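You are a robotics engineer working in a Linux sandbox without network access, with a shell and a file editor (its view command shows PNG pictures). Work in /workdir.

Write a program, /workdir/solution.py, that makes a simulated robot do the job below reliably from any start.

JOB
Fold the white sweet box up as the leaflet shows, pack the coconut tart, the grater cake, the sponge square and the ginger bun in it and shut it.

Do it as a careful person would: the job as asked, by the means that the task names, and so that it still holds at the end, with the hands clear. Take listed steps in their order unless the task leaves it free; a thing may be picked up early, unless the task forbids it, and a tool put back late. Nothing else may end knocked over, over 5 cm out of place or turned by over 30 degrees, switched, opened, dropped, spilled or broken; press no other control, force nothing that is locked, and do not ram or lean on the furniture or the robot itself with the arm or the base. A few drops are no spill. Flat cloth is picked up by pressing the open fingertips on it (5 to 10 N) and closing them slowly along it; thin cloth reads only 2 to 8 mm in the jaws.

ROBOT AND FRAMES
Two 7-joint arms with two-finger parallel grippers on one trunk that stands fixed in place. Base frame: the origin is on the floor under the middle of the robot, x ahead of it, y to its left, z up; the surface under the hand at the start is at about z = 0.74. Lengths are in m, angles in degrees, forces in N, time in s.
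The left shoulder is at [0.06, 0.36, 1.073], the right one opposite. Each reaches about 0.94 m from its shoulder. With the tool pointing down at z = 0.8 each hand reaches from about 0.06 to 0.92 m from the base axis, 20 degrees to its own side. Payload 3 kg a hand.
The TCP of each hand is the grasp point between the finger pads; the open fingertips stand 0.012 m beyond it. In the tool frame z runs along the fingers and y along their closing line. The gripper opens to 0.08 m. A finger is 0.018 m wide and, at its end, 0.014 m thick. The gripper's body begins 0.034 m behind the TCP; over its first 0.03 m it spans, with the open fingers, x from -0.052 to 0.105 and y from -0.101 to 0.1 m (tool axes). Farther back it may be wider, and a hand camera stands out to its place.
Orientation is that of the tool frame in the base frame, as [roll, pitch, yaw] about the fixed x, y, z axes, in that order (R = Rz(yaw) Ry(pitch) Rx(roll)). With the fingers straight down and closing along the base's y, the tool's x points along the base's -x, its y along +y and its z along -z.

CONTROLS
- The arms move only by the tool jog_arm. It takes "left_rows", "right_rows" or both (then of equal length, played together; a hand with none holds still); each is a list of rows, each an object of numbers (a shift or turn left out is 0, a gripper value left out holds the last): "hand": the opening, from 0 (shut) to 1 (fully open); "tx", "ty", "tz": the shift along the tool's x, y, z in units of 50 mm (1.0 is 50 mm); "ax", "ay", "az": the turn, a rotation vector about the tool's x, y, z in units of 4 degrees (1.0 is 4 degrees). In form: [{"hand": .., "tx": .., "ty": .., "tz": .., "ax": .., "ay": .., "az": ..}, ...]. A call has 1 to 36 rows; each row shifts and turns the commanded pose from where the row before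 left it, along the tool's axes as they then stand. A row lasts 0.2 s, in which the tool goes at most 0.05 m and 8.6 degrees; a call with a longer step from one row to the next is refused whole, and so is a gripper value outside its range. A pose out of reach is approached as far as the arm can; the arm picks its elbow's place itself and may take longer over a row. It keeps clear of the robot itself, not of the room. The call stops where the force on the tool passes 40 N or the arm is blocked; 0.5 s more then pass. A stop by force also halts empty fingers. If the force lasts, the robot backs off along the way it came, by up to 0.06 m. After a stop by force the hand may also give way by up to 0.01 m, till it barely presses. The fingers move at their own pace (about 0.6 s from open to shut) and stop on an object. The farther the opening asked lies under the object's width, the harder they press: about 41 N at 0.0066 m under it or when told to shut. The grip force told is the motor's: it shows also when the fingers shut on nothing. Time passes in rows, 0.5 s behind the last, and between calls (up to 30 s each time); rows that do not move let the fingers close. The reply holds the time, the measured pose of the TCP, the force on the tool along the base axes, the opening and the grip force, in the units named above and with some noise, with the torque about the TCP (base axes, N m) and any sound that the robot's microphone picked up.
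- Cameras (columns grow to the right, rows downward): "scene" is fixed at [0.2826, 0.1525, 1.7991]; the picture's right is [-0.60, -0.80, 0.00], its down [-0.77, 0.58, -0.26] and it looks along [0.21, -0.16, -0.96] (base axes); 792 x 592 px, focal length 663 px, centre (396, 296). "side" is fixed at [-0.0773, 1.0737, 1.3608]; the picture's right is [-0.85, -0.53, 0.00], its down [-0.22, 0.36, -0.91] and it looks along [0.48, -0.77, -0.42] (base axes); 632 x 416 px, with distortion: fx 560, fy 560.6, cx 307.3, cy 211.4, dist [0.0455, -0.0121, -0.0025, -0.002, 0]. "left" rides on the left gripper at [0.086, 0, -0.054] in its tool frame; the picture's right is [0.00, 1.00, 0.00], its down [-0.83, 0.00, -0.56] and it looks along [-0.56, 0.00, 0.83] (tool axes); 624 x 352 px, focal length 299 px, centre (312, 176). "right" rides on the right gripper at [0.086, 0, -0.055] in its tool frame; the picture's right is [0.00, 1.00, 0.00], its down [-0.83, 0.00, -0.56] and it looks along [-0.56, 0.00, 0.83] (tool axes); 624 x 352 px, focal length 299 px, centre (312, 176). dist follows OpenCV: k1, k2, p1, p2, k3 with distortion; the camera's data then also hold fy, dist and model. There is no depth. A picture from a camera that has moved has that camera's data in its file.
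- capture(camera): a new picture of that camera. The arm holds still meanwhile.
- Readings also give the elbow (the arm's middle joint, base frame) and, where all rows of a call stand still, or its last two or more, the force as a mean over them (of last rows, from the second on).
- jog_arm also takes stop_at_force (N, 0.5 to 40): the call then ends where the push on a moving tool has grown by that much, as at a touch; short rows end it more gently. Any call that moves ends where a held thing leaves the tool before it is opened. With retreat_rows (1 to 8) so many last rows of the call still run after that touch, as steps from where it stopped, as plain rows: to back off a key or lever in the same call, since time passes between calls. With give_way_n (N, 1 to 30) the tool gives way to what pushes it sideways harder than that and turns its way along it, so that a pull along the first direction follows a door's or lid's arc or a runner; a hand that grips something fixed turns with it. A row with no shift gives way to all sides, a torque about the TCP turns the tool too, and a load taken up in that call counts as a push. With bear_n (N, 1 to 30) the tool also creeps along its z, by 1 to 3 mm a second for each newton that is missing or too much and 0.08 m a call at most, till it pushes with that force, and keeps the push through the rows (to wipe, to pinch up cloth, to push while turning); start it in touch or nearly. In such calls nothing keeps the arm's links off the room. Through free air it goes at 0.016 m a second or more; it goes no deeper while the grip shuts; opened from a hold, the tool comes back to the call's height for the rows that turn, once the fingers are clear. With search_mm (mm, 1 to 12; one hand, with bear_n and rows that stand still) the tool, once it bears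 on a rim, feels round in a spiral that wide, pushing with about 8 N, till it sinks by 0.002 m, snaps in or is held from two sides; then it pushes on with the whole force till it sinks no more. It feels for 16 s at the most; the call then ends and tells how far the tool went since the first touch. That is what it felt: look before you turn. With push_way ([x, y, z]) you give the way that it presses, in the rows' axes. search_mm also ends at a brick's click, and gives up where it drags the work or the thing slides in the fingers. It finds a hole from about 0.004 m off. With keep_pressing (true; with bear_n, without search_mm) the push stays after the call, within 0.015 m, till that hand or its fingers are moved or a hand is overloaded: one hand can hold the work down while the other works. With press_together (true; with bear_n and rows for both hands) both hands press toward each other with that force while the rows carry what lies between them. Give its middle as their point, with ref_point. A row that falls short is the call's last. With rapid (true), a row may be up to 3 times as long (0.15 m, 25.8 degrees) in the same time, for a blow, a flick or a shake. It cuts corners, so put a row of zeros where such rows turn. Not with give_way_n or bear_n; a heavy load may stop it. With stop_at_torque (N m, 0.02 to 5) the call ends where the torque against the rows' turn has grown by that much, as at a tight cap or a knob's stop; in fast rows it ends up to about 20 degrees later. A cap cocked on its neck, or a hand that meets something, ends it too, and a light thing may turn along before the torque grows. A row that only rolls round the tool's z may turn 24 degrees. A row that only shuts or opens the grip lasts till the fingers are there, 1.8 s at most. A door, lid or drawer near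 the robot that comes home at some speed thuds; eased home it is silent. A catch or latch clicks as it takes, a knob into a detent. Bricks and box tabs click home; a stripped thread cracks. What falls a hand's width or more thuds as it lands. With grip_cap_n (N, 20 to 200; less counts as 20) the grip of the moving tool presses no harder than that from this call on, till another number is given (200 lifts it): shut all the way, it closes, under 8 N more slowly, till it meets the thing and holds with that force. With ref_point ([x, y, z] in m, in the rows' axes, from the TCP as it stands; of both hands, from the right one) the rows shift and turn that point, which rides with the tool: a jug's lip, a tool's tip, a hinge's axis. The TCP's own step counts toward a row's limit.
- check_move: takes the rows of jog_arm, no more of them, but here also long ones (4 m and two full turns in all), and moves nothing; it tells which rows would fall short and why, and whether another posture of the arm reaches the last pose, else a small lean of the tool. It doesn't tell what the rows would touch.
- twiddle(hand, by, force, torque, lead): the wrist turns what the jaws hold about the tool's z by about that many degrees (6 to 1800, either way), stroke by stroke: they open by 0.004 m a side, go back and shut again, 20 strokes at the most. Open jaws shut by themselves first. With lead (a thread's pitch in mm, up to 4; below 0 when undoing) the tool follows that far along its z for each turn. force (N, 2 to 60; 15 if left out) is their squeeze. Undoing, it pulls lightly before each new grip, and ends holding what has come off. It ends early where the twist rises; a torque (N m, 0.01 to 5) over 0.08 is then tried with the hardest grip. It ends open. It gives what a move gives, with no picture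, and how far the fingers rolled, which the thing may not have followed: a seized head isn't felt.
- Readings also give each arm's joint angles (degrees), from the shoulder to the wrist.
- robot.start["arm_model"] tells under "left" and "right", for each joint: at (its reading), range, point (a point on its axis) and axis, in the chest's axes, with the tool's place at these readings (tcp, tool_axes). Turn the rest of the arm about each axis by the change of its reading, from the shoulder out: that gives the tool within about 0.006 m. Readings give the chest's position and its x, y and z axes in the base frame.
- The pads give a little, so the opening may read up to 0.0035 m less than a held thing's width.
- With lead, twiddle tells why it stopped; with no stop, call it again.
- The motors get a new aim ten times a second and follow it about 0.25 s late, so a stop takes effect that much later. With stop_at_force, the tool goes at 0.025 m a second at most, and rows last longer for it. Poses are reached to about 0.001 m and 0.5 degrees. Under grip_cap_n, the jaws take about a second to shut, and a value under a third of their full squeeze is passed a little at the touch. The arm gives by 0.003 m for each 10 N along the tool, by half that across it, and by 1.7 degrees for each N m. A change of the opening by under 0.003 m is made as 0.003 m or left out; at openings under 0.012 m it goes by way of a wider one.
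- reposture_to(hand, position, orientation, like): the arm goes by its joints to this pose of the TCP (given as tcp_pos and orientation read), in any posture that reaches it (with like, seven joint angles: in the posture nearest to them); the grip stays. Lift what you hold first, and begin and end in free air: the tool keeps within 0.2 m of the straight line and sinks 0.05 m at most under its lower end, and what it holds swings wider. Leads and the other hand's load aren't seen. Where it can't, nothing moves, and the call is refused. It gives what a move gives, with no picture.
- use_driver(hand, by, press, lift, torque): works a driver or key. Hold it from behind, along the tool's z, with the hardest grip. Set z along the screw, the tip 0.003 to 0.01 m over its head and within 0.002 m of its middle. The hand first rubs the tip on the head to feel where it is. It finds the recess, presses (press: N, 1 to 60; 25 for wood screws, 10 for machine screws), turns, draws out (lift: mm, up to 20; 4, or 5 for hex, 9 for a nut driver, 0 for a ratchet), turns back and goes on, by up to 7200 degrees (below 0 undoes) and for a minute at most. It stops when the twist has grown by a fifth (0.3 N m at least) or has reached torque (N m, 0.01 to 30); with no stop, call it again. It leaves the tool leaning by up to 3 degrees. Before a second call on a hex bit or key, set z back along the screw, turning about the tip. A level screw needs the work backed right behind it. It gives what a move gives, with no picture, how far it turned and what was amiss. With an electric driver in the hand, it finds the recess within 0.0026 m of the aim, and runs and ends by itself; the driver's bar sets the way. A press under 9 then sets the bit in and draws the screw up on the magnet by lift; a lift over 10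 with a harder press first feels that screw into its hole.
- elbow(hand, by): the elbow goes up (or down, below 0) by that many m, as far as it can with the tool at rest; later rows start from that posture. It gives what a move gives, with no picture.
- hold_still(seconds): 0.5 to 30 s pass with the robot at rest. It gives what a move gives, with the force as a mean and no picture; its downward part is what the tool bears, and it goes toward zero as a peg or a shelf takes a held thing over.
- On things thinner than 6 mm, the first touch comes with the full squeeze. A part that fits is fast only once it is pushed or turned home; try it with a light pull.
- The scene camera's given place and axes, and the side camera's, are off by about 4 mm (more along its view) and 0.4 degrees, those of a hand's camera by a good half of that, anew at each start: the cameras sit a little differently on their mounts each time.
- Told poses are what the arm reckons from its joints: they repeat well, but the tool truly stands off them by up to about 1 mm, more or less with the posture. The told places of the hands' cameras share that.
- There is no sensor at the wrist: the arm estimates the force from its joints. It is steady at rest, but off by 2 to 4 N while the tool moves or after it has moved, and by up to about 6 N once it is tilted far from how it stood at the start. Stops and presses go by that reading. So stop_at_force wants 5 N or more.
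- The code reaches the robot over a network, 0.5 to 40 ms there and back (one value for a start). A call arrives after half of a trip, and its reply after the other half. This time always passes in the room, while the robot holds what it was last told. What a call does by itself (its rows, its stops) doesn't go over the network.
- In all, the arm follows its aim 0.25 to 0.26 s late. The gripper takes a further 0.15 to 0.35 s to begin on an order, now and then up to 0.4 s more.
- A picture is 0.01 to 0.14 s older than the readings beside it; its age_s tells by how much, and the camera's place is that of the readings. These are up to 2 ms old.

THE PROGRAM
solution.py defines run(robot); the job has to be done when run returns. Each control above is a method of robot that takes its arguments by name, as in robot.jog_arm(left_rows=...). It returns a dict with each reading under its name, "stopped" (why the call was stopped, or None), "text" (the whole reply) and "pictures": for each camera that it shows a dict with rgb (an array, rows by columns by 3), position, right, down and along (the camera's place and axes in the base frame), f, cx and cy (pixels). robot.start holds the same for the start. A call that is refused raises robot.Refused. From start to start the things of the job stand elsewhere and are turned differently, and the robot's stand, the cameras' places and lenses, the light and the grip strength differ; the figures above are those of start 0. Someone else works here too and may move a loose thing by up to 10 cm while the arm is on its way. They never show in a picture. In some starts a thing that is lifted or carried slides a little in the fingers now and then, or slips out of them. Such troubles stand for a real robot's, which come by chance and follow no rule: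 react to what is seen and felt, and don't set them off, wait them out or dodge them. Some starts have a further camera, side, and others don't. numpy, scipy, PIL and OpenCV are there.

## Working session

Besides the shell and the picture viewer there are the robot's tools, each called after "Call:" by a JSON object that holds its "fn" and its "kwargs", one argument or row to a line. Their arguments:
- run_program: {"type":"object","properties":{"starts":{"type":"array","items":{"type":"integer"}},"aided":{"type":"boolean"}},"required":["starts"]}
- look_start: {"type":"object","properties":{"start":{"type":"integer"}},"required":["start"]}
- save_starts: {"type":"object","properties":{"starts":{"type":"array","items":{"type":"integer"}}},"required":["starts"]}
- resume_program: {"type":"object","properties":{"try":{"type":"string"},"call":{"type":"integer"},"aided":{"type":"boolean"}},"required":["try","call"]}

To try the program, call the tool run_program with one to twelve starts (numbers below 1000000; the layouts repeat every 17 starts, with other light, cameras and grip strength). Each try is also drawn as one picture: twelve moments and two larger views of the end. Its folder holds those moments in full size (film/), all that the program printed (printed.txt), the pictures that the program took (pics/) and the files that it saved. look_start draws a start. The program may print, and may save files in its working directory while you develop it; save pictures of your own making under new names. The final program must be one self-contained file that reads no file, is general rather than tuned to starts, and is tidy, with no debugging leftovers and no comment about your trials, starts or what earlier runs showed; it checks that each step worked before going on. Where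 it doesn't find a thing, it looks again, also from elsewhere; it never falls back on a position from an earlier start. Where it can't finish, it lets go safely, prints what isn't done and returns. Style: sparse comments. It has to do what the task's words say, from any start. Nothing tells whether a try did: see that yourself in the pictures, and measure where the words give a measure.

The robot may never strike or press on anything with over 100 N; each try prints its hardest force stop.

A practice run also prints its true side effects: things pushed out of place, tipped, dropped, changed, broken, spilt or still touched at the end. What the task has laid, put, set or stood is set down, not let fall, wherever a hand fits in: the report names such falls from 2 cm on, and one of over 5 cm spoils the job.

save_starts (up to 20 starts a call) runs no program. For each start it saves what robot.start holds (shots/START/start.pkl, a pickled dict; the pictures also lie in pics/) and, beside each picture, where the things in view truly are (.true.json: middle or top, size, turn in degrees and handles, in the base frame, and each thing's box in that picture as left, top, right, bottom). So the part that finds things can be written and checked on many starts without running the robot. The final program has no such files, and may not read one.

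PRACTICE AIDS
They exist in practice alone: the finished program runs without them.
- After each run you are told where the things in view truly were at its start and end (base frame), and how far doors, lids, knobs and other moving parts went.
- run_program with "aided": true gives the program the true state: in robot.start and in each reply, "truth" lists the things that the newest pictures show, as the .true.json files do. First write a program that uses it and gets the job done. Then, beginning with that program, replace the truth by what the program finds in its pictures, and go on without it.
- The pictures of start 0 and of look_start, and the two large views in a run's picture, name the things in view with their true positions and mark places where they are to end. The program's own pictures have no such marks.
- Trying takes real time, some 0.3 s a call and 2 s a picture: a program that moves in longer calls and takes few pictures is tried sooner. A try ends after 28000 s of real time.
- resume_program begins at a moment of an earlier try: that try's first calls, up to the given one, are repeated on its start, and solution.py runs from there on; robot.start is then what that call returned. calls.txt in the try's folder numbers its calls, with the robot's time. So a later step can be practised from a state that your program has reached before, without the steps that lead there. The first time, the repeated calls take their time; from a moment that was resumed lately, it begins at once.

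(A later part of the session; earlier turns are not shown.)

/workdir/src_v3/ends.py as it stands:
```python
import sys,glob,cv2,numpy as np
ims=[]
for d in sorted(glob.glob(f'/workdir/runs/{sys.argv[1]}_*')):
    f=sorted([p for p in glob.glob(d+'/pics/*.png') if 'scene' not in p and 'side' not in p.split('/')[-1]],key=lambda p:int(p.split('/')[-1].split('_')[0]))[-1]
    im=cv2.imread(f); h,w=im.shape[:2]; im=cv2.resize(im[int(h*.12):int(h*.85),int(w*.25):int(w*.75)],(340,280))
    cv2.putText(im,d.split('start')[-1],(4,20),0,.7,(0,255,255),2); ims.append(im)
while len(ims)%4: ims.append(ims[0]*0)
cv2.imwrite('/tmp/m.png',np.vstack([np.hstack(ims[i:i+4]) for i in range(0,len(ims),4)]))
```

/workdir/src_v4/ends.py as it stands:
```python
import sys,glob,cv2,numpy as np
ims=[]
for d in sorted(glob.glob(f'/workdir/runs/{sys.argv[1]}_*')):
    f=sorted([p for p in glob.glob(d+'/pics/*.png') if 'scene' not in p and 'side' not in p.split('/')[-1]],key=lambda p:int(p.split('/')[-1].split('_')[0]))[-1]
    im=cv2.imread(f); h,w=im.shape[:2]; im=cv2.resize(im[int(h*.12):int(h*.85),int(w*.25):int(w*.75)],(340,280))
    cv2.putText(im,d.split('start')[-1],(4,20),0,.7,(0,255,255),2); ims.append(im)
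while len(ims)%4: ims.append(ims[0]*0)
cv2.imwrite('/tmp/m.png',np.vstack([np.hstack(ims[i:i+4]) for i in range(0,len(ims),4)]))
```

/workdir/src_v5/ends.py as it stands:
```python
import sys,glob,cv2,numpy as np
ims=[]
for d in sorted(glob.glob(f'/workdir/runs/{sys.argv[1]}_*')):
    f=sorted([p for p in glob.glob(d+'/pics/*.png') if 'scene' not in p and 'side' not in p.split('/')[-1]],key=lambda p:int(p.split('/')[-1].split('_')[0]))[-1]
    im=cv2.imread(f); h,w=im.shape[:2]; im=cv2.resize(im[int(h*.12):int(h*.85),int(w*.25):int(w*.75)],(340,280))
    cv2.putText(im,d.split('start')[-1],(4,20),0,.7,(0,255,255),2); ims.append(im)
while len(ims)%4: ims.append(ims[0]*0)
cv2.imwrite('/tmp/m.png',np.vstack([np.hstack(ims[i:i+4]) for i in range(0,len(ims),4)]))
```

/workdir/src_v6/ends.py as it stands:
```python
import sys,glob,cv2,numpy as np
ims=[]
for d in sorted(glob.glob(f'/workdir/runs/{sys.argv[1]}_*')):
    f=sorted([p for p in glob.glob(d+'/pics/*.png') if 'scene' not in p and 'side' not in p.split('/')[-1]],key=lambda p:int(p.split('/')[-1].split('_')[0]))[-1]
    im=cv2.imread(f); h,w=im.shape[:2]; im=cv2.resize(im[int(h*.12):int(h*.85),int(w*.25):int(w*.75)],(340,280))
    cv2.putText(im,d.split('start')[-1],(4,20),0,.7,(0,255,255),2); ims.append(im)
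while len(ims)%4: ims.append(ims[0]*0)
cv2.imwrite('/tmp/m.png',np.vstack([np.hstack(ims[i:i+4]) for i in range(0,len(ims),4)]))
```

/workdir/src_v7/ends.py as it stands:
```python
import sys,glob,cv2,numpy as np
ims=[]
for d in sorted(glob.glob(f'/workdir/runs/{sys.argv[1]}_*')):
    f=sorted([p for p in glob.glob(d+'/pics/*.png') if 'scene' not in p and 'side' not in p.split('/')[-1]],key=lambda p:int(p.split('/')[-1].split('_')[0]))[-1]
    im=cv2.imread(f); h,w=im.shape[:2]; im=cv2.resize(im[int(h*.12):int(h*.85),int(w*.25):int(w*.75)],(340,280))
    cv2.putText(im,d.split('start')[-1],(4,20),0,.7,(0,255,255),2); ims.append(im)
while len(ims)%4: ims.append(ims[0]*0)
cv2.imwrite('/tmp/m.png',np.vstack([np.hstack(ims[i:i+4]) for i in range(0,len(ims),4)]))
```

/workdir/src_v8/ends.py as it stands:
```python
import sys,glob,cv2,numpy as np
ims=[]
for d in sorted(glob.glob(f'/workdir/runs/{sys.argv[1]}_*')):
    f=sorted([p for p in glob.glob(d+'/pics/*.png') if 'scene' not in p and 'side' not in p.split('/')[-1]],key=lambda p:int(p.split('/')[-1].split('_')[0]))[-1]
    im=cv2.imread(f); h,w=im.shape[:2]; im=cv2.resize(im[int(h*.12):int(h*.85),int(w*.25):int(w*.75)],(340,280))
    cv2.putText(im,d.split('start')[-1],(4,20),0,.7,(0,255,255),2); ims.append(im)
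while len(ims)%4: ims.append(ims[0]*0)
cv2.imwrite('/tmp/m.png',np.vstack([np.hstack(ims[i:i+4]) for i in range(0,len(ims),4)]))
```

Call:
{"fn": "run_program", "kwargs": {
  "starts": [51000,51001,51003,51005,51006,731204,288415,904417,66351,412009,150007,599993]
}}

```text
start 51000: the program ran to its end; ended at 1009 s after 746 calls; force stops 0; side effects: none; picture: runs/179_start51000/film.png
truly, at the start (base frame, m): white sweet box middle [0.533, 0.144, 0.741], turned 5.0 degrees; coconut tart middle [0.629, -0.336, 0.762], turned 9.0 degrees; white sweet box inside top [0.533, 0.145, 0.743], turned 5.0 degrees; grater cake middle [0.616, -0.255, 0.762], turned 13.0 degrees; sponge square middle [0.604, -0.174, 0.762], turned 4.0 degrees; ginger bun middle [0.591, -0.093, 0.762], turned 9.0 degrees; cooling board middle [0.61, -0.214, 0.746], turned 9.0 degrees; white sweet box left side middle [0.428, 0.135, 0.741], turned to -0.0 degrees (shut 90.0, open 0.0); white sweet box front wall middle [0.542, 0.033, 0.741], turned to -0.0 degrees (shut 90.0, open 0.0); white sweet box left front ear middle [0.437, 0.023, 0.741], turned to -0.0 degrees (shut 90.0, open 0.0); white sweet box wall top middle [0.544, 0.005, 0.741], turned to -0.0 degrees (shut 90.0, open 0.0); white sweet box back wall middle [0.525, 0.254, 0.741], turned to -0.0 degrees (shut 90.0, open 0.0); white sweet box right side middle [0.639, 0.152, 0.741], turned to 0.0 degrees (shut 90.0, open 0.0); white sweet box left back ear middle [0.419, 0.246, 0.741], turned to 0.0 degrees (shut 90.0, open 0.0); white sweet box inner wall middle [0.547, -0.023, 0.741], turned to 0.0 degrees (shut 90.0, open 0.0); white sweet box right front ear middle [0.648, 0.04, 0.741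], turned to -0.0 degrees (shut 90.0, open 0.0)
truly, at the end (base frame, m): white sweet box middle [0.561, 0.117, 0.741], turned 21.0 degrees; coconut tart middle [0.581, 0.163, 0.753], turned 30.0 degrees; white sweet box inside top [0.561, 0.119, 0.743], turned 21.0 degrees; grater cake middle [0.516, 0.139, 0.753], turned 156.0 degrees; sponge square middle [0.607, 0.097, 0.753], turned 156.0 degrees; ginger bun middle [0.541, 0.073, 0.753], turned 76.0 degrees
truly, parts that move: white sweet box left side turns from 90 (shut) to 0 (open) degrees: -0 at the start, -0.1 to 149.9 on the way, 89.3 at the end; white sweet box front wall turns from 90 (shut) to 0 (open) degrees: -0 at the start, -0.2 to 90.5 on the way, 89.5 at the end; white sweet box left front ear turns from 90 (shut) to 0 (open) degrees: -0 at the start, -33.5 to 116.6 on the way, 89.6 at the end; white sweet box wall top turns from 90 (shut) to 0 (open) degrees: -0 at the start, -0.1 to 98.2 on the way, 80.5 at the end; white sweet box back wall turns from 90 (shut) to 0 (open) degrees: -0 at the start, -0.9 to 90.5 on the way, 90.5 at the end; white sweet box right side turns from 90 (shut) to 0 (open) degrees: 0 at the start, 0 to 148.7 on the way, 89.3 at the end; white sweet box left back ear turns from 90 (shut) to 0 (open) degrees: 0 at the start, -34 to 155.2 on the way, 90 at the end; white sweet box inner wall turns from 90 (shut) to 0 (open) degrees: 0 at the start, 0 to 109.6 on the way, 98.5 at the end
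Done.

start 51001: the program ran to its end; ended at 1167 s after 807 calls; force stops 0; side effects: none; picture: runs/179_start51001/film.png
truly, at the start (base frame, m): white sweet box middle [0.382, 0.224, 0.741], turned -16.0 degrees; coconut tart middle [0.568, -0.017, 0.762], turned -162.0 degrees; white sweet box inside top [0.383, 0.226, 0.743], turned -16.0 degrees; grater cake middle [0.593, -0.095, 0.762], turned -158.0 degrees; sponge square middle [0.619, -0.173, 0.762], turned -167.0 degrees; ginger bun middle [0.644, -0.251, 0.762], turned -162.0 degrees; white sweet box right side middle [0.485, 0.195, 0.741], turned to 0.0 degrees (shut 90.0, open 0.0); white sweet box right front ear middle [0.454, 0.087, 0.741], turned to -0.0 degrees (shut 90.0, open 0.0); white sweet box right back ear middle [0.514, 0.302, 0.741], turned to 0.0 degrees (shut 90.0, open 0.0); white sweet box front wall middle [0.352, 0.117, 0.741], turned to -0.0 degrees (shut 90.0, open 0.0); white sweet box back wall middle [0.412, 0.331, 0.741], turned to -0.0 degrees (shut 90.0, open 0.0); white sweet box wall top middle [0.345, 0.09, 0.741], turned to -0.0 degrees (shut 90.0, open 0.0); cooling board middle [0.606, -0.134, 0.746], turned -162.0 degrees; white sweet box inner wall middle [0.337, 0.064, 0.741], turned to 0.0 degrees (shut 90.0, open 0.0); white sweet box left side middle [0.28, 0.253, 0.741], turned to 0.0 degrees (shut 90.0, open 0.0); leaflet middle [0.752, 0.352, 0.873], turned -87.0 degrees
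truly, at the end (base frame, m): white sweet box middle [0.496, 0.151, 0.741], turned 44.0 degrees; coconut tart middle [0.495, 0.202, 0.753], turned -73.0 degrees; white sweet box inside top [0.495, 0.152, 0.743], turned 44.0 degrees; grater cake middle [0.445, 0.153, 0.753], turned 0.0 degrees; sponge square middle [0.546, 0.15, 0.753], turned -1.0 degrees; ginger bun middle [0.494, 0.102, 0.753], turned -73.0 degrees
truly, parts that move: white sweet box right side turns from 90 (shut) to 0 (open) degrees: 0 at the start, 0 to 149 on the way, 89.3 at the end; white sweet box right front ear turns from 90 (shut) to 0 (open) degrees: -0 at the start, -29.7 to 116.3 on the way, 89.6 at the end; white sweet box right back ear turns from 90 (shut) to 0 (open) degrees: 0 at the start, -30.2 to 154.7 on the way, 90 at the end; white sweet box front wall turns from 90 (shut) to 0 (open) degrees: -0 at the start, -0.2 to 90.5 on the way, 89.5 at the end; white sweet box back wall turns from 90 (shut) to 0 (open) degrees: -0 at the start, -0.7 to 90.5 on the way, 90.5 at the end; white sweet box wall top turns from 90 (shut) to 0 (open) degrees: -0 at the start, -0.1 to 98.4 on the way, 80.6 at the end; white sweet box inner wall turns from 90 (shut) to 0 (open) degrees: 0 at the start, 0 to 110.6 on the way, 98.4 at the end; white sweet box left side turns from 90 (shut) to 0 (open) degrees: 0 at the start, -0.1 to 148.9 on the way, 89.3 at the end
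Done.

start 51003: the program ran to its end; ended at 1197 s after 901 calls; force stops 0; side effects: none; picture: runs/179_start51003/film.png
truly, at the start (base frame, m): white sweet box middle [0.5, 0.208, 0.741], turned -7.0 degrees; coconut tart middle [0.635, -0.133, 0.762], turned 162.0 degrees; white sweet box inside top [0.501, 0.21, 0.743], turned -7.0 degrees; grater cake middle [0.609, -0.211, 0.762], turned 166.0 degrees; sponge square middle [0.583, -0.288, 0.762], turned 157.0 degrees; ginger bun middle [0.557, -0.366, 0.762], turned 162.0 degrees; white sweet box right front ear middle [0.592, 0.083, 0.741], turned to -0.0 degrees (shut 90.0, open 0.0); white sweet box right side middle [0.606, 0.195, 0.741], turned to 0.0 degrees (shut 90.0, open 0.0); white sweet box front wall middle [0.486, 0.098, 0.741], turned to -0.0 degrees (shut 90.0, open 0.0); white sweet box wall top middle [0.483, 0.07, 0.741], turned to -0.0 degrees (shut 90.0, open 0.0); white sweet box inner wall middle [0.48, 0.043, 0.741], turned to 0.0 degrees (shut 90.0, open 0.0); white sweet box right back ear middle [0.62, 0.304, 0.741], turned to 0.0 degrees (shut 90.0, open 0.0); white sweet box left front ear middle [0.381, 0.11, 0.741], turned to -0.0 degrees (shut 90.0, open 0.0); white sweet box left side middle [0.395, 0.221, 0.741], turned to 0.0 degrees (shut 90.0, open 0.0); white sweet box back wall middle [0.514, 0.318, 0.741], turned to -0.0 degrees (shut 90.0, open 0.0); white sweet box left back ear middle [0.409, 0.331, 0.741], turned to 0.0 degrees (shut 90.0, open 0.0)
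truly, at the end (base frame, m): white sweet box middle [0.561, 0.118, 0.741], turned 20.0 degrees; coconut tart middle [0.579, 0.171, 0.753], turned -132.0 degrees; white sweet box inside top [0.56, 0.119, 0.743], turned 20.0 degrees; grater cake middle [0.517, 0.143, 0.753], turned 155.0 degrees; sponge square middle [0.606, 0.096, 0.753], turned -115.0 degrees; ginger bun middle [0.54, 0.075, 0.753], turned -134.0 degrees
truly, parts that move: white sweet box right front ear turns from 90 (shut) to 0 (open) degrees: -0 at the start, -27.6 to 112.2 on the way, 89.6 at the end; white sweet box right side turns from 90 (shut) to 0 (open) degrees: 0 at the start, 0 to 148.1 on the way, 89.3 at the end; white sweet box front wall turns from 90 (shut) to 0 (open) degrees: -0 at the start, -0.2 to 90.3 on the way, 89.4 at the end; white sweet box wall top turns from 90 (shut) to 0 (open) degrees: -0 at the start, -0.1 to 99.4 on the way, 83.4 at the end; white sweet box inner wall turns from 90 (shut) to 0 (open) degrees: 0 at the start, -3.9 to 108.9 on the way, 95.8 at the end; white sweet box right back ear turns from 90 (shut) to 0 (open) degrees: 0 at the start, -27.8 to 154.3 on the way, 90 at the end; white sweet box left front ear turns from 90 (shut) to 0 (open) degrees: -0 at the start, -32.9 to 111 on the way, 89.6 at the end; white sweet box left side turns from 90 (shut) to 0 (open) degrees: 0 at the start, -0.1 to 149.7 on the way, 89.3 at the end
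While packing the sponge square: the box has been moved
Done.

start 51005: the program ran to its end; ended at 1087 s after 794 calls; force stops 0; side effects: none; picture: runs/179_start51005/film.png
truly, at the start (base frame, m): white sweet box middle [0.615, 0.233, 0.741], turned -31.0 degrees; coconut tart middle [0.789, -0.263, 0.762], turned 23.0 degrees; white sweet box inside top [0.616, 0.235, 0.743], turned -31.0 degrees; grater cake middle [0.757, -0.187, 0.762], turned 27.0 degrees; sponge square middle [0.725, -0.112, 0.762], turned 18.0 degrees; ginger bun middle [0.693, -0.036, 0.762], turned 23.0 degrees; white sweet box back wall middle [0.672, 0.329, 0.741], turned to -0.0 degrees (shut 90.0, open 0.0); white sweet box left side middle [0.524, 0.288, 0.741], turned to 0.0 degrees (shut 90.0, open 0.0); white sweet box left back ear middle [0.581, 0.383, 0.741], turned to 0.0 degrees (shut 90.0, open 0.0); white sweet box right side middle [0.706, 0.179, 0.741], turned to 0.0 degrees (shut 90.0, open 0.0); white sweet box right back ear middle [0.763, 0.274, 0.741], turned to 0.0 degrees (shut 90.0, open 0.0); cooling board middle [0.741, -0.149, 0.746], turned 23.0 degrees; white sweet box lid middle [0.727, 0.42, 0.741], turned to 0.0 degrees (shut 90.0, open 0.0); white sweet box front wall middle [0.558, 0.138, 0.741], turned to -0.0 degrees (shut 90.0, open 0.0); white sweet box left lid wing middle [0.646, 0.472, 0.741], turned to 0.0 degrees (shut 90.0, open 0.0); white sweet box left front ear middle [0.466, 0.191, 0.741], turned to -0.0 degrees (shut 90.0, open 0.0)
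truly, at the end (base frame, m): white sweet box middle [0.559, 0.114, 0.741], turned 21.0 degrees; coconut tart middle [0.579, 0.161, 0.753], turned 89.0 degrees; white sweet box inside top [0.559, 0.115, 0.743], turned 21.0 degrees; grater cake middle [0.513, 0.134, 0.753], turned 156.0 degrees; sponge square middle [0.605, 0.094, 0.753], turned 66.0 degrees; ginger bun middle [0.54, 0.071, 0.753], turned 89.0 degrees
truly, parts that move: white sweet box back wall turns from 90 (shut) to 0 (open) degrees: -0 at the start, -1.1 to 90.5 on the way, 90.5 at the end; white sweet box left side turns from 90 (shut) to 0 (open) degrees: 0 at the start, -0.1 to 149.6 on the way, 89.4 at the end; white sweet box left back ear turns from 90 (shut) to 0 (open) degrees: 0 at the start, -33 to 155.1 on the way, 90 at the end; white sweet box right side turns from 90 (shut) to 0 (open) degrees: 0 at the start, 0 to 148.4 on the way, 89.4 at the end; white sweet box right back ear turns from 90 (shut) to 0 (open) degrees: 0 at the start, -28.3 to 154.8 on the way, 90 at the end; white sweet box lid turns from 90 (shut) to 0 (open) degrees: 0 at the start, -3.2 to 91.4 on the way, 91.4 at the end; white sweet box front wall turns from 90 (shut) to 0 (open) degrees: -0 at the start, -0.1 to 90.5 on the way, 89.4 at the end; white sweet box left lid wing turns from 90 (shut) to 0 (open) degrees: 0 at the start, 0 to 120.7 on the way, 87.8 at the end
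While folding the near side: the near side rests at 51 degrees
Done.

start 51006: the program ran to its end; ended at 1150 s after 800 calls; force stops 0; side effects: none; picture: runs/179_start51006/film.png
truly, at the start (base frame, m): white sweet box middle [0.603, 0.341, 0.741], turned 6.0 degrees; coconut tart middle [0.766, 0.051, 0.762], turned 108.0 degrees; white sweet box inside top [0.603, 0.343, 0.743], turned 6.0 degrees; grater cake middle [0.688, 0.026, 0.762], turned 112.0 degrees; sponge square middle [0.61, 0.0, 0.762], turned 103.0 degrees; ginger bun middle [0.532, -0.026, 0.762], turned 108.0 degrees; white sweet box left side middle [0.498, 0.33, 0.741], turned to 0.0 degrees (shut 90.0, open 0.0); white sweet box left back ear middle [0.487, 0.441, 0.741], turned to 0.0 degrees (shut 90.0, open 0.0); white sweet box back wall middle [0.592, 0.452, 0.741], turned to -0.0 degrees (shut 90.0, open 0.0); white sweet box left front ear middle [0.509, 0.219, 0.741], turned to -0.0 degrees (shut 90.0, open 0.0); white sweet box left lid wing middle [0.485, 0.551, 0.741], turned to 0.0 degrees (shut 90.0, open 0.0); white sweet box front wall middle [0.615, 0.231, 0.741], turned to -0.0 degrees (shut 90.0, open 0.0); white sweet box lid middle [0.581, 0.557, 0.741], turned to 0.0 degrees (shut 90.0, open 0.0); white sweet box right side middle [0.709, 0.352, 0.741], turned to 0.0 degrees (shut 90.0, open 0.0); white sweet box wall top middle [0.618, 0.203, 0.741], turned to -0.0 degrees (shut 90.0, open 0.0); white sweet box right back ear middle [0.697, 0.462, 0.741], turned to 0.0 degrees (shut 90.0, open 0.0)
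truly, at the end (base frame, m): white sweet box middle [0.56, 0.149, 0.741], turned 20.0 degrees; coconut tart middle [0.581, 0.196, 0.753], turned 174.0 degrees; white sweet box inside top [0.559, 0.15, 0.743], turned 20.0 degrees; grater cake middle [0.517, 0.17, 0.753], turned -115.0 degrees; sponge square middle [0.605, 0.13, 0.753], turned -115.0 degrees; ginger bun middle [0.54, 0.104, 0.753], turned 173.0 degrees
truly, parts that move: white sweet box left side turns from 90 (shut) to 0 (open) degrees: 0 at the start, -0.1 to 149.7 on the way, 89.3 at the end; white sweet box left back ear turns from 90 (shut) to 0 (open) degrees: 0 at the start, -33.5 to 155.2 on the way, 90 at the end; white sweet box back wall turns from 90 (shut) to 0 (open) degrees: -0 at the start, -1.2 to 90.5 on the way, 90.5 at the end; white sweet box left front ear turns from 90 (shut) to 0 (open) degrees: -0 at the start, -33 to 115.6 on the way, 89.6 at the end; white sweet box left lid wing turns from 90 (shut) to 0 (open) degrees: 0 at the start, 0 to 120.5 on the way, 87.8 at the end; white sweet box front wall turns from 90 (shut) to 0 (open) degrees: -0 at the start, -0.1 to 90.5 on the way, 89.4 at the end; white sweet box lid turns from 90 (shut) to 0 (open) degrees: 0 at the start, -3.7 to 91.1 on the way, 91.1 at the end; white sweet box right side turns from 90 (shut) to 0 (open) degrees: 0 at the start, 0 to 149 on the way, 89.3 at the end
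While packing the grater cake: the grater cake is not between the jaws
Done.

start 731204: the program ran to its end; ended at 970 s after 721 calls; force stops 0; side effects: none; picture: runs/179_start731204/film.png
truly, at the start (base frame, m): white sweet box middle [0.533, 0.143, 0.741], turned 5.0 degrees; coconut tart middle [0.629, -0.336, 0.762], turned 9.0 degrees; white sweet box inside top [0.533, 0.145, 0.743], turned 5.0 degrees; grater cake middle [0.616, -0.255, 0.762], turned 13.0 degrees; sponge square middle [0.604, -0.174, 0.762], turned 4.0 degrees; ginger bun middle [0.591, -0.093, 0.762], turned 9.0 degrees; white sweet box right side middle [0.639, 0.152, 0.741], turned to 0.0 degrees (shut 90.0, open 0.0); white sweet box right back ear middle [0.63, 0.262, 0.741], turned to 0.0 degrees (shut 90.0, open 0.0); white sweet box back wall middle [0.525, 0.254, 0.741], turned to -0.0 degrees (shut 90.0, open 0.0); white sweet box right front ear middle [0.648, 0.04, 0.741], turned to -0.0 degrees (shut 90.0, open 0.0); white sweet box front wall middle [0.542, 0.032, 0.741], turned to -0.0 degrees (shut 90.0, open 0.0); white sweet box right lid wing middle [0.612, 0.371, 0.741], turned to 0.0 degrees (shut 90.0, open 0.0); white sweet box wall top middle [0.544, 0.005, 0.741], turned to -0.0 degrees (shut 90.0, open 0.0); white sweet box left side middle [0.428, 0.135, 0.741], turned to -0.0 degrees (shut 90.0, open 0.0); white sweet box lid middle [0.516, 0.36, 0.741], turned to 0.0 degrees (shut 90.0, open 0.0); white sweet box left back ear middle [0.419, 0.245, 0.741], turned to 0.0 degrees (shut 90.0, open 0.0)
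truly, at the end (base frame, m): white sweet box middle [0.561, 0.115, 0.741], turned 20.0 degrees; coconut tart middle [0.581, 0.162, 0.753], turned 29.0 degrees; white sweet box inside top [0.56, 0.117, 0.743], turned 20.0 degrees; grater cake middle [0.515, 0.137, 0.753], turned 156.0 degrees; sponge square middle [0.606, 0.095, 0.753], turned 156.0 degrees; ginger bun middle [0.541, 0.071, 0.753], turned 74.0 degrees
truly, parts that move: white sweet box right side turns from 90 (shut) to 0 (open) degrees: 0 at the start, 0 to 147.5 on the way, 89.4 at the end; white sweet box right back ear turns from 90 (shut) to 0 (open) degrees: 0 at the start, -26.6 to 155.5 on the way, 90 at the end; white sweet box back wall turns from 90 (shut) to 0 (open) degrees: -0 at the start, -1.3 to 90.5 on the way, 90.5 at the end; white sweet box right front ear turns from 90 (shut) to 0 (open) degrees: -0 at the start, -26.2 to 112.8 on the way, 89.6 at the end; white sweet box front wall turns from 90 (shut) to 0 (open) degrees: -0 at the start, -0.1 to 90.3 on the way, 89.5 at the end; white sweet box right lid wing turns from 90 (shut) to 0 (open) degrees: 0 at the start, 0 to 120.5 on the way, 87.8 at the end; white sweet box wall top turns from 90 (shut) to 0 (open) degrees: -0 at the start, -0.1 to 97.8 on the way, 83 at the end; white sweet box left side turns from 90 (shut) to 0 (open) degrees: -0 at the start, -0.1 to 149.8 on the way, 89.4 at the end
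Done.

start 288415: the program ran to its end; ended at 1131 s after 824 calls; force stops 0; side effects: none; picture: runs/179_start288415/film.png
truly, at the start (base frame, m): white sweet box middle [0.635, 0.219, 0.741], turned 5.0 degrees; coconut tart middle [0.633, -0.253, 0.762], turned -23.0 degrees; white sweet box inside top [0.635, 0.22, 0.743], turned 5.0 degrees; grater cake middle [0.665, -0.178, 0.762], turned -19.0 degrees; sponge square middle [0.698, -0.103, 0.762], turned -28.0 degrees; ginger bun middle [0.73, -0.027, 0.762], turned -23.0 degrees; white sweet box left side middle [0.529, 0.209, 0.741], turned to 0.0 degrees (shut 90.0, open 0.0); white sweet box left front ear middle [0.539, 0.097, 0.741], turned to -0.0 degrees (shut 90.0, open 0.0); white sweet box front wall middle [0.645, 0.108, 0.741], turned to -0.0 degrees (shut 90.0, open 0.0); white sweet box wall top middle [0.647, 0.08, 0.741], turned to -0.0 degrees (shut 90.0, open 0.0); white sweet box left back ear middle [0.52, 0.32, 0.741], turned to 0.0 degrees (shut 90.0, open 0.0); white sweet box inner wall middle [0.649, 0.053, 0.741], turned to 0.0 degrees (shut 90.0, open 0.0); cooling board middle [0.681, -0.14, 0.746], turned -23.0 degrees; white sweet box back wall middle [0.625, 0.329, 0.741], turned to -0.0 degrees (shut 90.0, open 0.0); white sweet box right side middle [0.741, 0.228, 0.741], turned to 0.0 degrees (shut 90.0, open 0.0); white sweet box right front ear middle [0.75, 0.116, 0.741], turned to -0.0 degrees (shut 90.0, open 0.0)
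truly, at the end (base frame, m): white sweet box middle [0.559, 0.117, 0.741], turned 20.0 degrees; coconut tart middle [0.579, 0.164, 0.753], turned 41.0 degrees; white sweet box inside top [0.559, 0.119, 0.743], turned 20.0 degrees; grater cake middle [0.514, 0.139, 0.753], turned 155.0 degrees; sponge square middle [0.604, 0.098, 0.753], turned 65.0 degrees; ginger bun middle [0.538, 0.075, 0.753], turned 41.0 degrees
truly, parts that move: white sweet box left side turns from 90 (shut) to 0 (open) degrees: 0 at the start, -0.1 to 150.1 on the way, 89.3 at the end; white sweet box left front ear turns from 90 (shut) to 0 (open) degrees: -0 at the start, -34.5 to 112.4 on the way, 89.6 at the end; white sweet box front wall turns from 90 (shut) to 0 (open) degrees: -0 at the start, -0.1 to 90.4 on the way, 89.5 at the end; white sweet box wall top turns from 90 (shut) to 0 (open) degrees: -0 at the start, -0.1 to 98.7 on the way, 81.4 at the end; white sweet box left back ear turns from 90 (shut) to 0 (open) degrees: 0 at the start, -35 to 154.2 on the way, 90 at the end; white sweet box inner wall turns from 90 (shut) to 0 (open) degrees: 0 at the start, -3.4 to 109.6 on the way, 97.7 at the end; white sweet box back wall turns from 90 (shut) to 0 (open) degrees: -0 at the start, -1.1 to 90.5 on the way, 90.5 at the end; white sweet box right side turns from 90 (shut) to 0 (open) degrees: 0 at the start, 0 to 147.8 on the way, 89.3 at the end
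While folding the near side: stopped in row 8 (left hand): the held thing left the tool; the commanded pose is now the measured one
While folding the near side: the near side rests at 48 degrees
Done.

start 904417: the program ran to its end; ended at 983 s after 729 calls; force stops 0; side effects: none; picture: runs/179_start904417/film.png
truly, at the start (base frame, m): white sweet box middle [0.533, 0.143, 0.741], turned 5.0 degrees; coconut tart middle [0.629, -0.336, 0.762], turned 9.0 degrees; white sweet box inside top [0.533, 0.145, 0.743], turned 5.0 degrees; grater cake middle [0.616, -0.255, 0.762], turned 13.0 degrees; sponge square middle [0.604, -0.174, 0.762], turned 4.0 degrees; ginger bun middle [0.591, -0.093, 0.762], turned 9.0 degrees; cooling board middle [0.61, -0.214, 0.746], turned 9.0 degrees; white sweet box front wall middle [0.542, 0.032, 0.741], turned to -0.0 degrees (shut 90.0, open 0.0); white sweet box wall top middle [0.544, 0.005, 0.741], turned to -0.0 degrees (shut 90.0, open 0.0); white sweet box right side middle [0.639, 0.152, 0.741], turned to 0.0 degrees (shut 90.0, open 0.0); white sweet box right front ear middle [0.648, 0.04, 0.741], turned to -0.0 degrees (shut 90.0, open 0.0); white sweet box inner wall middle [0.547, -0.023, 0.741], turned to 0.0 degrees (shut 90.0, open 0.0); white sweet box left side middle [0.428, 0.135, 0.741], turned to -0.0 degrees (shut 90.0, open 0.0); white sweet box left front ear middle [0.437, 0.023, 0.741], turned to -0.0 degrees (shut 90.0, open 0.0); white sweet box back wall middle [0.525, 0.254, 0.741], turned to -0.0 degrees (shut 90.0, open 0.0); white sweet box right back ear middle [0.63, 0.262, 0.741], turned to 0.0 degrees (shut 90.0, open 0.0)
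truly, at the end (base frame, m): white sweet box middle [0.561, 0.116, 0.741], turned 21.0 degrees; coconut tart middle [0.58, 0.161, 0.753], turned 30.0 degrees; white sweet box inside top [0.56, 0.117, 0.743], turned 21.0 degrees; grater cake middle [0.513, 0.137, 0.753], turned 155.0 degrees; sponge square middle [0.604, 0.095, 0.753], turned 155.0 degrees; ginger bun middle [0.541, 0.073, 0.753], turned 76.0 degrees
truly, parts that move: white sweet box front wall turns from 90 (shut) to 0 (open) degrees: -0 at the start, -0.1 to 90.5 on the way, 89.4 at the end; white sweet box wall top turns from 90 (shut) to 0 (open) degrees: -0 at the start, -0.1 to 100.5 on the way, 84.1 at the end; white sweet box right side turns from 90 (shut) to 0 (open) degrees: 0 at the start, 0 to 148.5 on the way, 89.4 at the end; white sweet box right front ear turns from 90 (shut) to 0 (open) degrees: -0 at the start, -28.1 to 112.7 on the way, 89.6 at the end; white sweet box inner wall turns from 90 (shut) to 0 (open) degrees: 0 at the start, -4.4 to 108.5 on the way, 95 at the end; white sweet box left side turns from 90 (shut) to 0 (open) degrees: -0 at the start, -0.1 to 149.8 on the way, 89.4 at the end; white sweet box left front ear turns from 90 (shut) to 0 (open) degrees: -0 at the start, -33.3 to 112.4 on the way, 89.6 at the end; white sweet box back wall turns from 90 (shut) to 0 (open) degrees: -0 at the start, -1 to 90.5 on the way, 90.5 at the end
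Done.

start 66351: the program ran to its end; ended at 977 s after 723 calls; force stops 0; side effects: none; picture: runs/179_start66351/film.png
truly, at the start (base frame, m): white sweet box middle [0.533, 0.143, 0.741], turned 5.0 degrees; coconut tart middle [0.629, -0.336, 0.762], turned 9.0 degrees; white sweet box inside top [0.533, 0.145, 0.743], turned 5.0 degrees; grater cake middle [0.616, -0.255, 0.762], turned 13.0 degrees; sponge square middle [0.604, -0.174, 0.762], turned 4.0 degrees; ginger bun middle [0.591, -0.093, 0.762], turned 9.0 degrees; white sweet box front wall middle [0.542, 0.032, 0.741], turned to -0.0 degrees (shut 90.0, open 0.0); white sweet box left side middle [0.428, 0.135, 0.741], turned to -0.0 degrees (shut 90.0, open 0.0); white sweet box wall top middle [0.544, 0.005, 0.741], turned to -0.0 degrees (shut 90.0, open 0.0); white sweet box right side middle [0.639, 0.152, 0.741], turned to 0.0 degrees (shut 90.0, open 0.0); white sweet box left front ear middle [0.437, 0.023, 0.741], turned to -0.0 degrees (shut 90.0, open 0.0); white sweet box back wall middle [0.525, 0.254, 0.741], turned to -0.0 degrees (shut 90.0, open 0.0); white sweet box inner wall middle [0.547, -0.023, 0.741], turned to 0.0 degrees (shut 90.0, open 0.0); white sweet box right front ear middle [0.648, 0.04, 0.741], turned to -0.0 degrees (shut 90.0, open 0.0); white sweet box left back ear middle [0.419, 0.245, 0.741], turned to 0.0 degrees (shut 90.0, open 0.0); white sweet box right back ear middle [0.63, 0.262, 0.741], turned to 0.0 degrees (shut 90.0, open 0.0)
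truly, at the end (base frame, m): white sweet box middle [0.562, 0.113, 0.741], turned 20.0 degrees; coconut tart middle [0.583, 0.158, 0.753], turned 29.0 degrees; white sweet box inside top [0.562, 0.115, 0.743], turned 20.0 degrees; grater cake middle [0.517, 0.136, 0.753], turned 155.0 degrees; sponge square middle [0.608, 0.093, 0.753], turned 155.0 degrees; ginger bun middle [0.542, 0.069, 0.753], turned 75.0 degrees
truly, parts that move: white sweet box front wall turns from 90 (shut) to 0 (open) degrees: -0 at the start, -0.2 to 90.5 on the way, 89.5 at the end; white sweet box left side turns from 90 (shut) to 0 (open) degrees: -0 at the start, -0.1 to 150.1 on the way, 89.3 at the end; white sweet box wall top turns from 90 (shut) to 0 (open) degrees: -0 at the start, -0.3 to 98.1 on the way, 82.2 at the end; white sweet box right side turns from 90 (shut) to 0 (open) degrees: 0 at the start, 0 to 147.4 on the way, 89.3 at the end; white sweet box left front ear turns from 90 (shut) to 0 (open) degrees: -0 at the start, -34.2 to 118.6 on the way, 89.6 at the end; white sweet box back wall turns from 90 (shut) to 0 (open) degrees: -0 at the start, -1.2 to 90.5 on the way, 90.5 at the end; white sweet box inner wall turns from 90 (shut) to 0 (open) degrees: 0 at the start, 0 to 107.4 on the way, 96.9 at the end; white sweet box right front ear turns from 90 (shut) to 0 (open) degrees: -0 at the start, -25.7 to 119.1 on the way, 89.6 at the end
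Done.

start 412009: the program ran to its end; ended at 944 s after 712 calls; force stops 0; side effects: none; picture: runs/179_start412009/film.png
truly, at the start (base frame, m): white sweet box middle [0.564, 0.172, 0.741], turned 41.0 degrees; coconut tart middle [0.489, -0.227, 0.762], turned -61.0 degrees; white sweet box inside top [0.563, 0.173, 0.743], turned 41.0 degrees; grater cake middle [0.561, -0.188, 0.762], turned -57.0 degrees; sponge square middle [0.633, -0.148, 0.762], turned -66.0 degrees; ginger bun middle [0.705, -0.108, 0.762], turned -61.0 degrees; white sweet box left side middle [0.484, 0.102, 0.741], turned to 0.0 degrees (shut 90.0, open 0.0); white sweet box back wall middle [0.491, 0.256, 0.741], turned to -0.0 degrees (shut 90.0, open 0.0); white sweet box front wall middle [0.637, 0.087, 0.741], turned to -0.0 degrees (shut 90.0, open 0.0); white sweet box left back ear middle [0.411, 0.186, 0.741], turned to 0.0 degrees (shut 90.0, open 0.0); white sweet box left front ear middle [0.557, 0.017, 0.741], turned to -0.0 degrees (shut 90.0, open 0.0); white sweet box wall top middle [0.655, 0.066, 0.741], turned to -0.0 degrees (shut 90.0, open 0.0); white sweet box right side middle [0.644, 0.241, 0.741], turned to -0.0 degrees (shut 90.0, open 0.0); white sweet box inner wall middle [0.673, 0.045, 0.741], turned to 0.0 degrees (shut 90.0, open 0.0); white sweet box right back ear middle [0.572, 0.325, 0.741], turned to 0.0 degrees (shut 90.0, open 0.0); white sweet box right front ear middle [0.718, 0.156, 0.741], turned to -0.0 degrees (shut 90.0, open 0.0)
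truly, at the end (base frame, m): white sweet box middle [0.56, 0.117, 0.741], turned 20.0 degrees; coconut tart middle [0.579, 0.164, 0.753], turned -41.0 degrees; white sweet box inside top [0.559, 0.119, 0.743], turned 20.0 degrees; grater cake middle [0.515, 0.14, 0.753], turned 65.0 degrees; sponge square middle [0.605, 0.097, 0.753], turned 65.0 degrees; ginger bun middle [0.538, 0.073, 0.753], turned 4.0 degrees
truly, parts that move: white sweet box left side turns from 90 (shut) to 0 (open) degrees: 0 at the start, -0.1 to 149.7 on the way, 89.3 at the end; white sweet box back wall turns from 90 (shut) to 0 (open) degrees: -0 at the start, -0.7 to 90.5 on the way, 90.5 at the end; white sweet box front wall turns from 90 (shut) to 0 (open) degrees: -0 at the start, -0.2 to 91 on the way, 89.5 at the end; white sweet box left back ear turns from 90 (shut) to 0 (open) degrees: 0 at the start, -33.5 to 154.5 on the way, 90 at the end; white sweet box left front ear turns from 90 (shut) to 0 (open) degrees: -0 at the start, -32.9 to 118.5 on the way, 89.6 at the end; white sweet box wall top turns from 90 (shut) to 0 (open) degrees: -0 at the start, -0.1 to 98 on the way, 79.8 at the end; white sweet box right side turns from 90 (shut) to 0 (open) degrees: -0 at the start, -0 to 148.8 on the way, 89.3 at the end; white sweet box inner wall turns from 90 (shut) to 0 (open) degrees: 0 at the start, 0 to 109.7 on the way, 99.2 at the end
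Done.

start 150007: the program ran to its end; ended at 1035 s after 767 calls; force stops 0; side effects: none; picture: runs/179_start150007/film.png
truly, at the start (base frame, m): white sweet box middle [0.609, 0.234, 0.741], turned -19.0 degrees; coconut tart middle [0.732, -0.286, 0.762], turned -14.0 degrees; white sweet box inside top [0.61, 0.236, 0.743], turned -19.0 degrees; grater cake middle [0.752, -0.207, 0.762], turned -10.0 degrees; sponge square middle [0.772, -0.127, 0.762], turned -19.0 degrees; ginger bun middle [0.792, -0.048, 0.762], turned -14.0 degrees; white sweet box right side middle [0.709, 0.199, 0.741], turned to 0.0 degrees (shut 90.0, open 0.0); white sweet box back wall middle [0.646, 0.339, 0.741], turned to -0.0 degrees (shut 90.0, open 0.0); white sweet box front wall middle [0.572, 0.129, 0.741], turned to -0.0 degrees (shut 90.0, open 0.0); white sweet box right back ear middle [0.746, 0.304, 0.741], turned to 0.0 degrees (shut 90.0, open 0.0); white sweet box left side middle [0.509, 0.269, 0.741], turned to 0.0 degrees (shut 90.0, open 0.0); white sweet box right front ear middle [0.672, 0.093, 0.741], turned to -0.0 degrees (shut 90.0, open 0.0); white sweet box wall top middle [0.563, 0.103, 0.741], turned to -0.0 degrees (shut 90.0, open 0.0); cooling board middle [0.762, -0.167, 0.746], turned -14.0 degrees; white sweet box inner wall middle [0.554, 0.077, 0.741], turned to 0.0 degrees (shut 90.0, open 0.0); white sweet box left back ear middle [0.546, 0.373, 0.741], turned to 0.0 degrees (shut 90.0, open 0.0)
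truly, at the end (base frame, m): white sweet box middle [0.592, 0.119, 0.741], turned 8.0 degrees; coconut tart middle [0.621, 0.161, 0.753], turned 39.0 degrees; white sweet box inside top [0.592, 0.12, 0.743], turned 8.0 degrees; grater cake middle [0.552, 0.15, 0.753], turned 142.0 degrees; sponge square middle [0.632, 0.09, 0.753], turned 142.0 degrees; ginger bun middle [0.563, 0.082, 0.753], turned -138.0 degrees
truly, parts that move: white sweet box right side turns from 90 (shut) to 0 (open) degrees: 0 at the start, 0 to 147.5 on the way, 89.3 at the end; white sweet box back wall turns from 90 (shut) to 0 (open) degrees: -0 at the start, -0.9 to 90.5 on the way, 90.4 at the end; white sweet box front wall turns from 90 (shut) to 0 (open) degrees: -0 at the start, -0.1 to 90.4 on the way, 89.5 at the end; white sweet box right back ear turns from 90 (shut) to 0 (open) degrees: 0 at the start, -26.3 to 154.7 on the way, 89.9 at the end; white sweet box left side turns from 90 (shut) to 0 (open) degrees: 0 at the start, -0.1 to 150.1 on the way, 89.3 at the end; white sweet box right front ear turns from 90 (shut) to 0 (open) degrees: -0 at the start, -25.9 to 116.9 on the way, 89.6 at the end; white sweet box wall top turns from 90 (shut) to 0 (open) degrees: -0 at the start, -0.1 to 100.6 on the way, 82.2 at the end; white sweet box inner wall turns from 90 (shut) to 0 (open) degrees: 0 at the start, -4 to 108.9 on the way, 96.8 at the end
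Done.

start 599993: the program ran to its end; ended at 1136 s after 817 calls; force stops 0; side effects: none; picture: runs/179_start599993/film.png
truly, at the start (base frame, m): white sweet box middle [0.57, 0.195, 0.741], turned 19.0 degrees; coconut tart middle [0.632, -0.202, 0.762], turned 55.0 degrees; white sweet box inside top [0.569, 0.197, 0.743], turned 19.0 degrees; grater cake middle [0.565, -0.155, 0.762], turned 59.0 degrees; sponge square middle [0.498, -0.108, 0.762], turned 50.0 degrees; ginger bun middle [0.43, -0.061, 0.762], turned 55.0 degrees; cooling board middle [0.531, -0.131, 0.746], turned 55.0 degrees; white sweet box right side middle [0.67, 0.23, 0.741], turned to 0.0 degrees (shut 90.0, open 0.0); white sweet box left side middle [0.47, 0.16, 0.741], turned to 0.0 degrees (shut 90.0, open 0.0); white sweet box back wall middle [0.533, 0.3, 0.741], turned to -0.0 degrees (shut 90.0, open 0.0); white sweet box front wall middle [0.607, 0.09, 0.741], turned to -0.0 degrees (shut 90.0, open 0.0); white sweet box wall top middle [0.616, 0.064, 0.741], turned to -0.0 degrees (shut 90.0, open 0.0); white sweet box right back ear middle [0.633, 0.335, 0.741], turned to 0.0 degrees (shut 90.0, open 0.0); white sweet box left back ear middle [0.433, 0.264, 0.741], turned to 0.0 degrees (shut 90.0, open 0.0); white sweet box right front ear middle [0.707, 0.124, 0.741], turned to -0.0 degrees (shut 90.0, open 0.0); white sweet box left front ear middle [0.507, 0.054, 0.741], turned to -0.0 degrees (shut 90.0, open 0.0)
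truly, at the end (base frame, m): white sweet box middle [0.543, 0.182, 0.741], turned 18.0 degrees; coconut tart middle [0.565, 0.227, 0.753], turned 73.0 degrees; white sweet box inside top [0.542, 0.183, 0.743], turned 18.0 degrees; grater cake middle [0.5, 0.204, 0.753], turned -117.0 degrees; sponge square middle [0.587, 0.161, 0.753], turned -117.0 degrees; ginger bun middle [0.52, 0.14, 0.753], turned 118.0 degrees
truly, parts that move: white sweet box right side turns from 90 (shut) to 0 (open) degrees: 0 at the start, 0 to 149.6 on the way, 89.3 at the end; white sweet box left side turns from 90 (shut) to 0 (open) degrees: 0 at the start, -0.1 to 150.5 on the way, 89.3 at the end; white sweet box back wall turns from 90 (shut) to 0 (open) degrees: -0 at the start, -0.7 to 90.5 on the way, 90.5 at the end; white sweet box front wall turns from 90 (shut) to 0 (open) degrees: -0 at the start, -0.6 to 90.5 on the way, 89.4 at the end; white sweet box wall top turns from 90 (shut) to 0 (open) degrees: -0 at the start, -0.1 to 98 on the way, 86.8 at the end; white sweet box right back ear turns from 90 (shut) to 0 (open) degrees: 0 at the start, -32.7 to 154.4 on the way, 90 at the end; white sweet box left back ear turns from 90 (shut) to 0 (open) degrees: 0 at the start, -36.3 to 154.7 on the way, 90 at the end; white sweet box right front ear turns from 90 (shut) to 0 (open) degrees: -0 at the start, -32.2 to 117.2 on the way, 89.6 at the end
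While packing the grater cake: the grater cake is not between the jaws
Done.
```

```bash
cd /workdir; python src/ends.py 179; cmp solution.py dev/final_178.py && echo same; grep -h "While" runs/17[89]_start*/printed.txt | sort | uniq -c
```

```text
same
      1 While folding the near side: stopped in row 8 (left hand): the held thing left the tool; the commanded pose is now the measured one
      1 While folding the near side: the near side rests at 48 degrees
      1 While folding the near side: the near side rests at 51 degrees
      4 While packing the grater cake: the grater cake is not between the jaws
      1 While packing the sponge square: the box has been moved
      1 While packing the sponge square: the sponge square is not between the jaws
```

View /tmp/m.png

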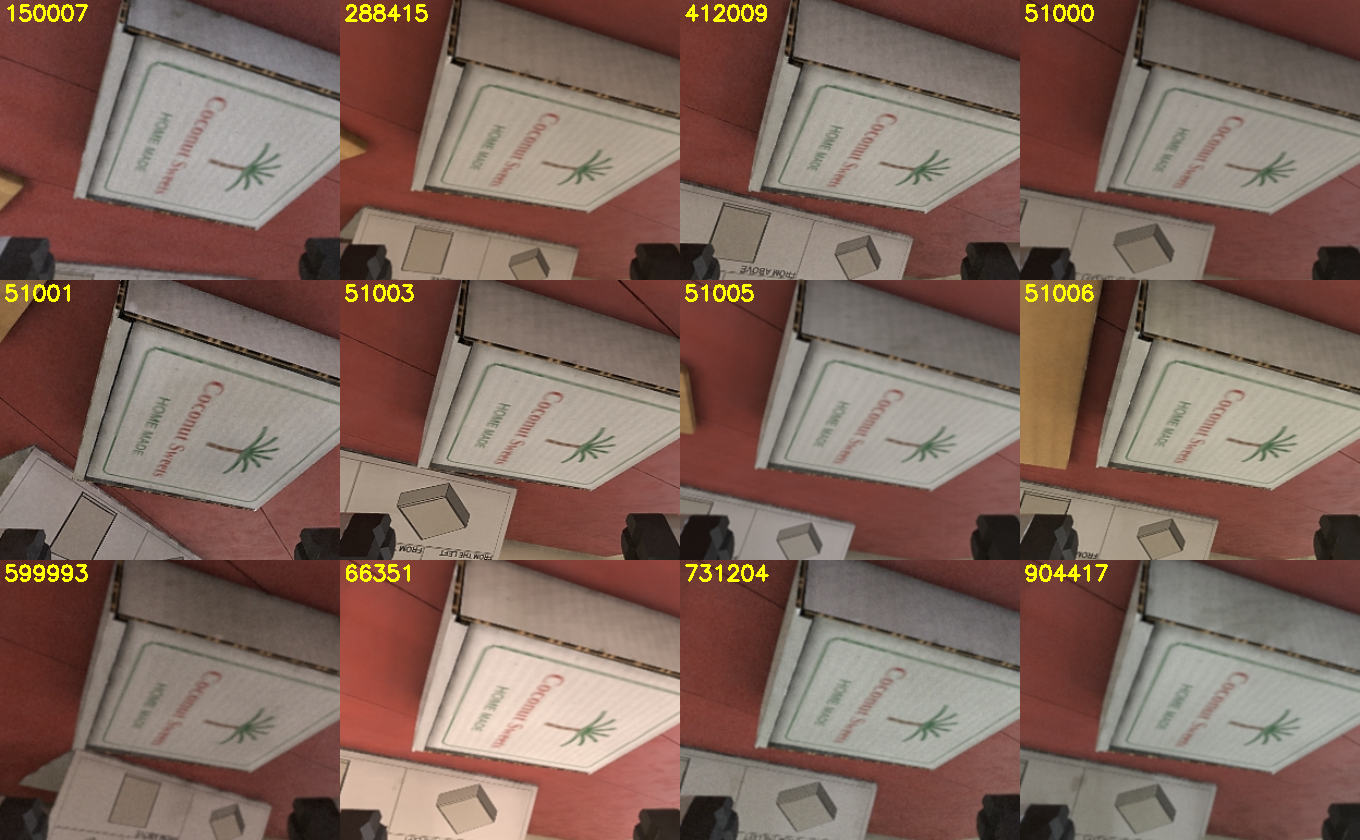

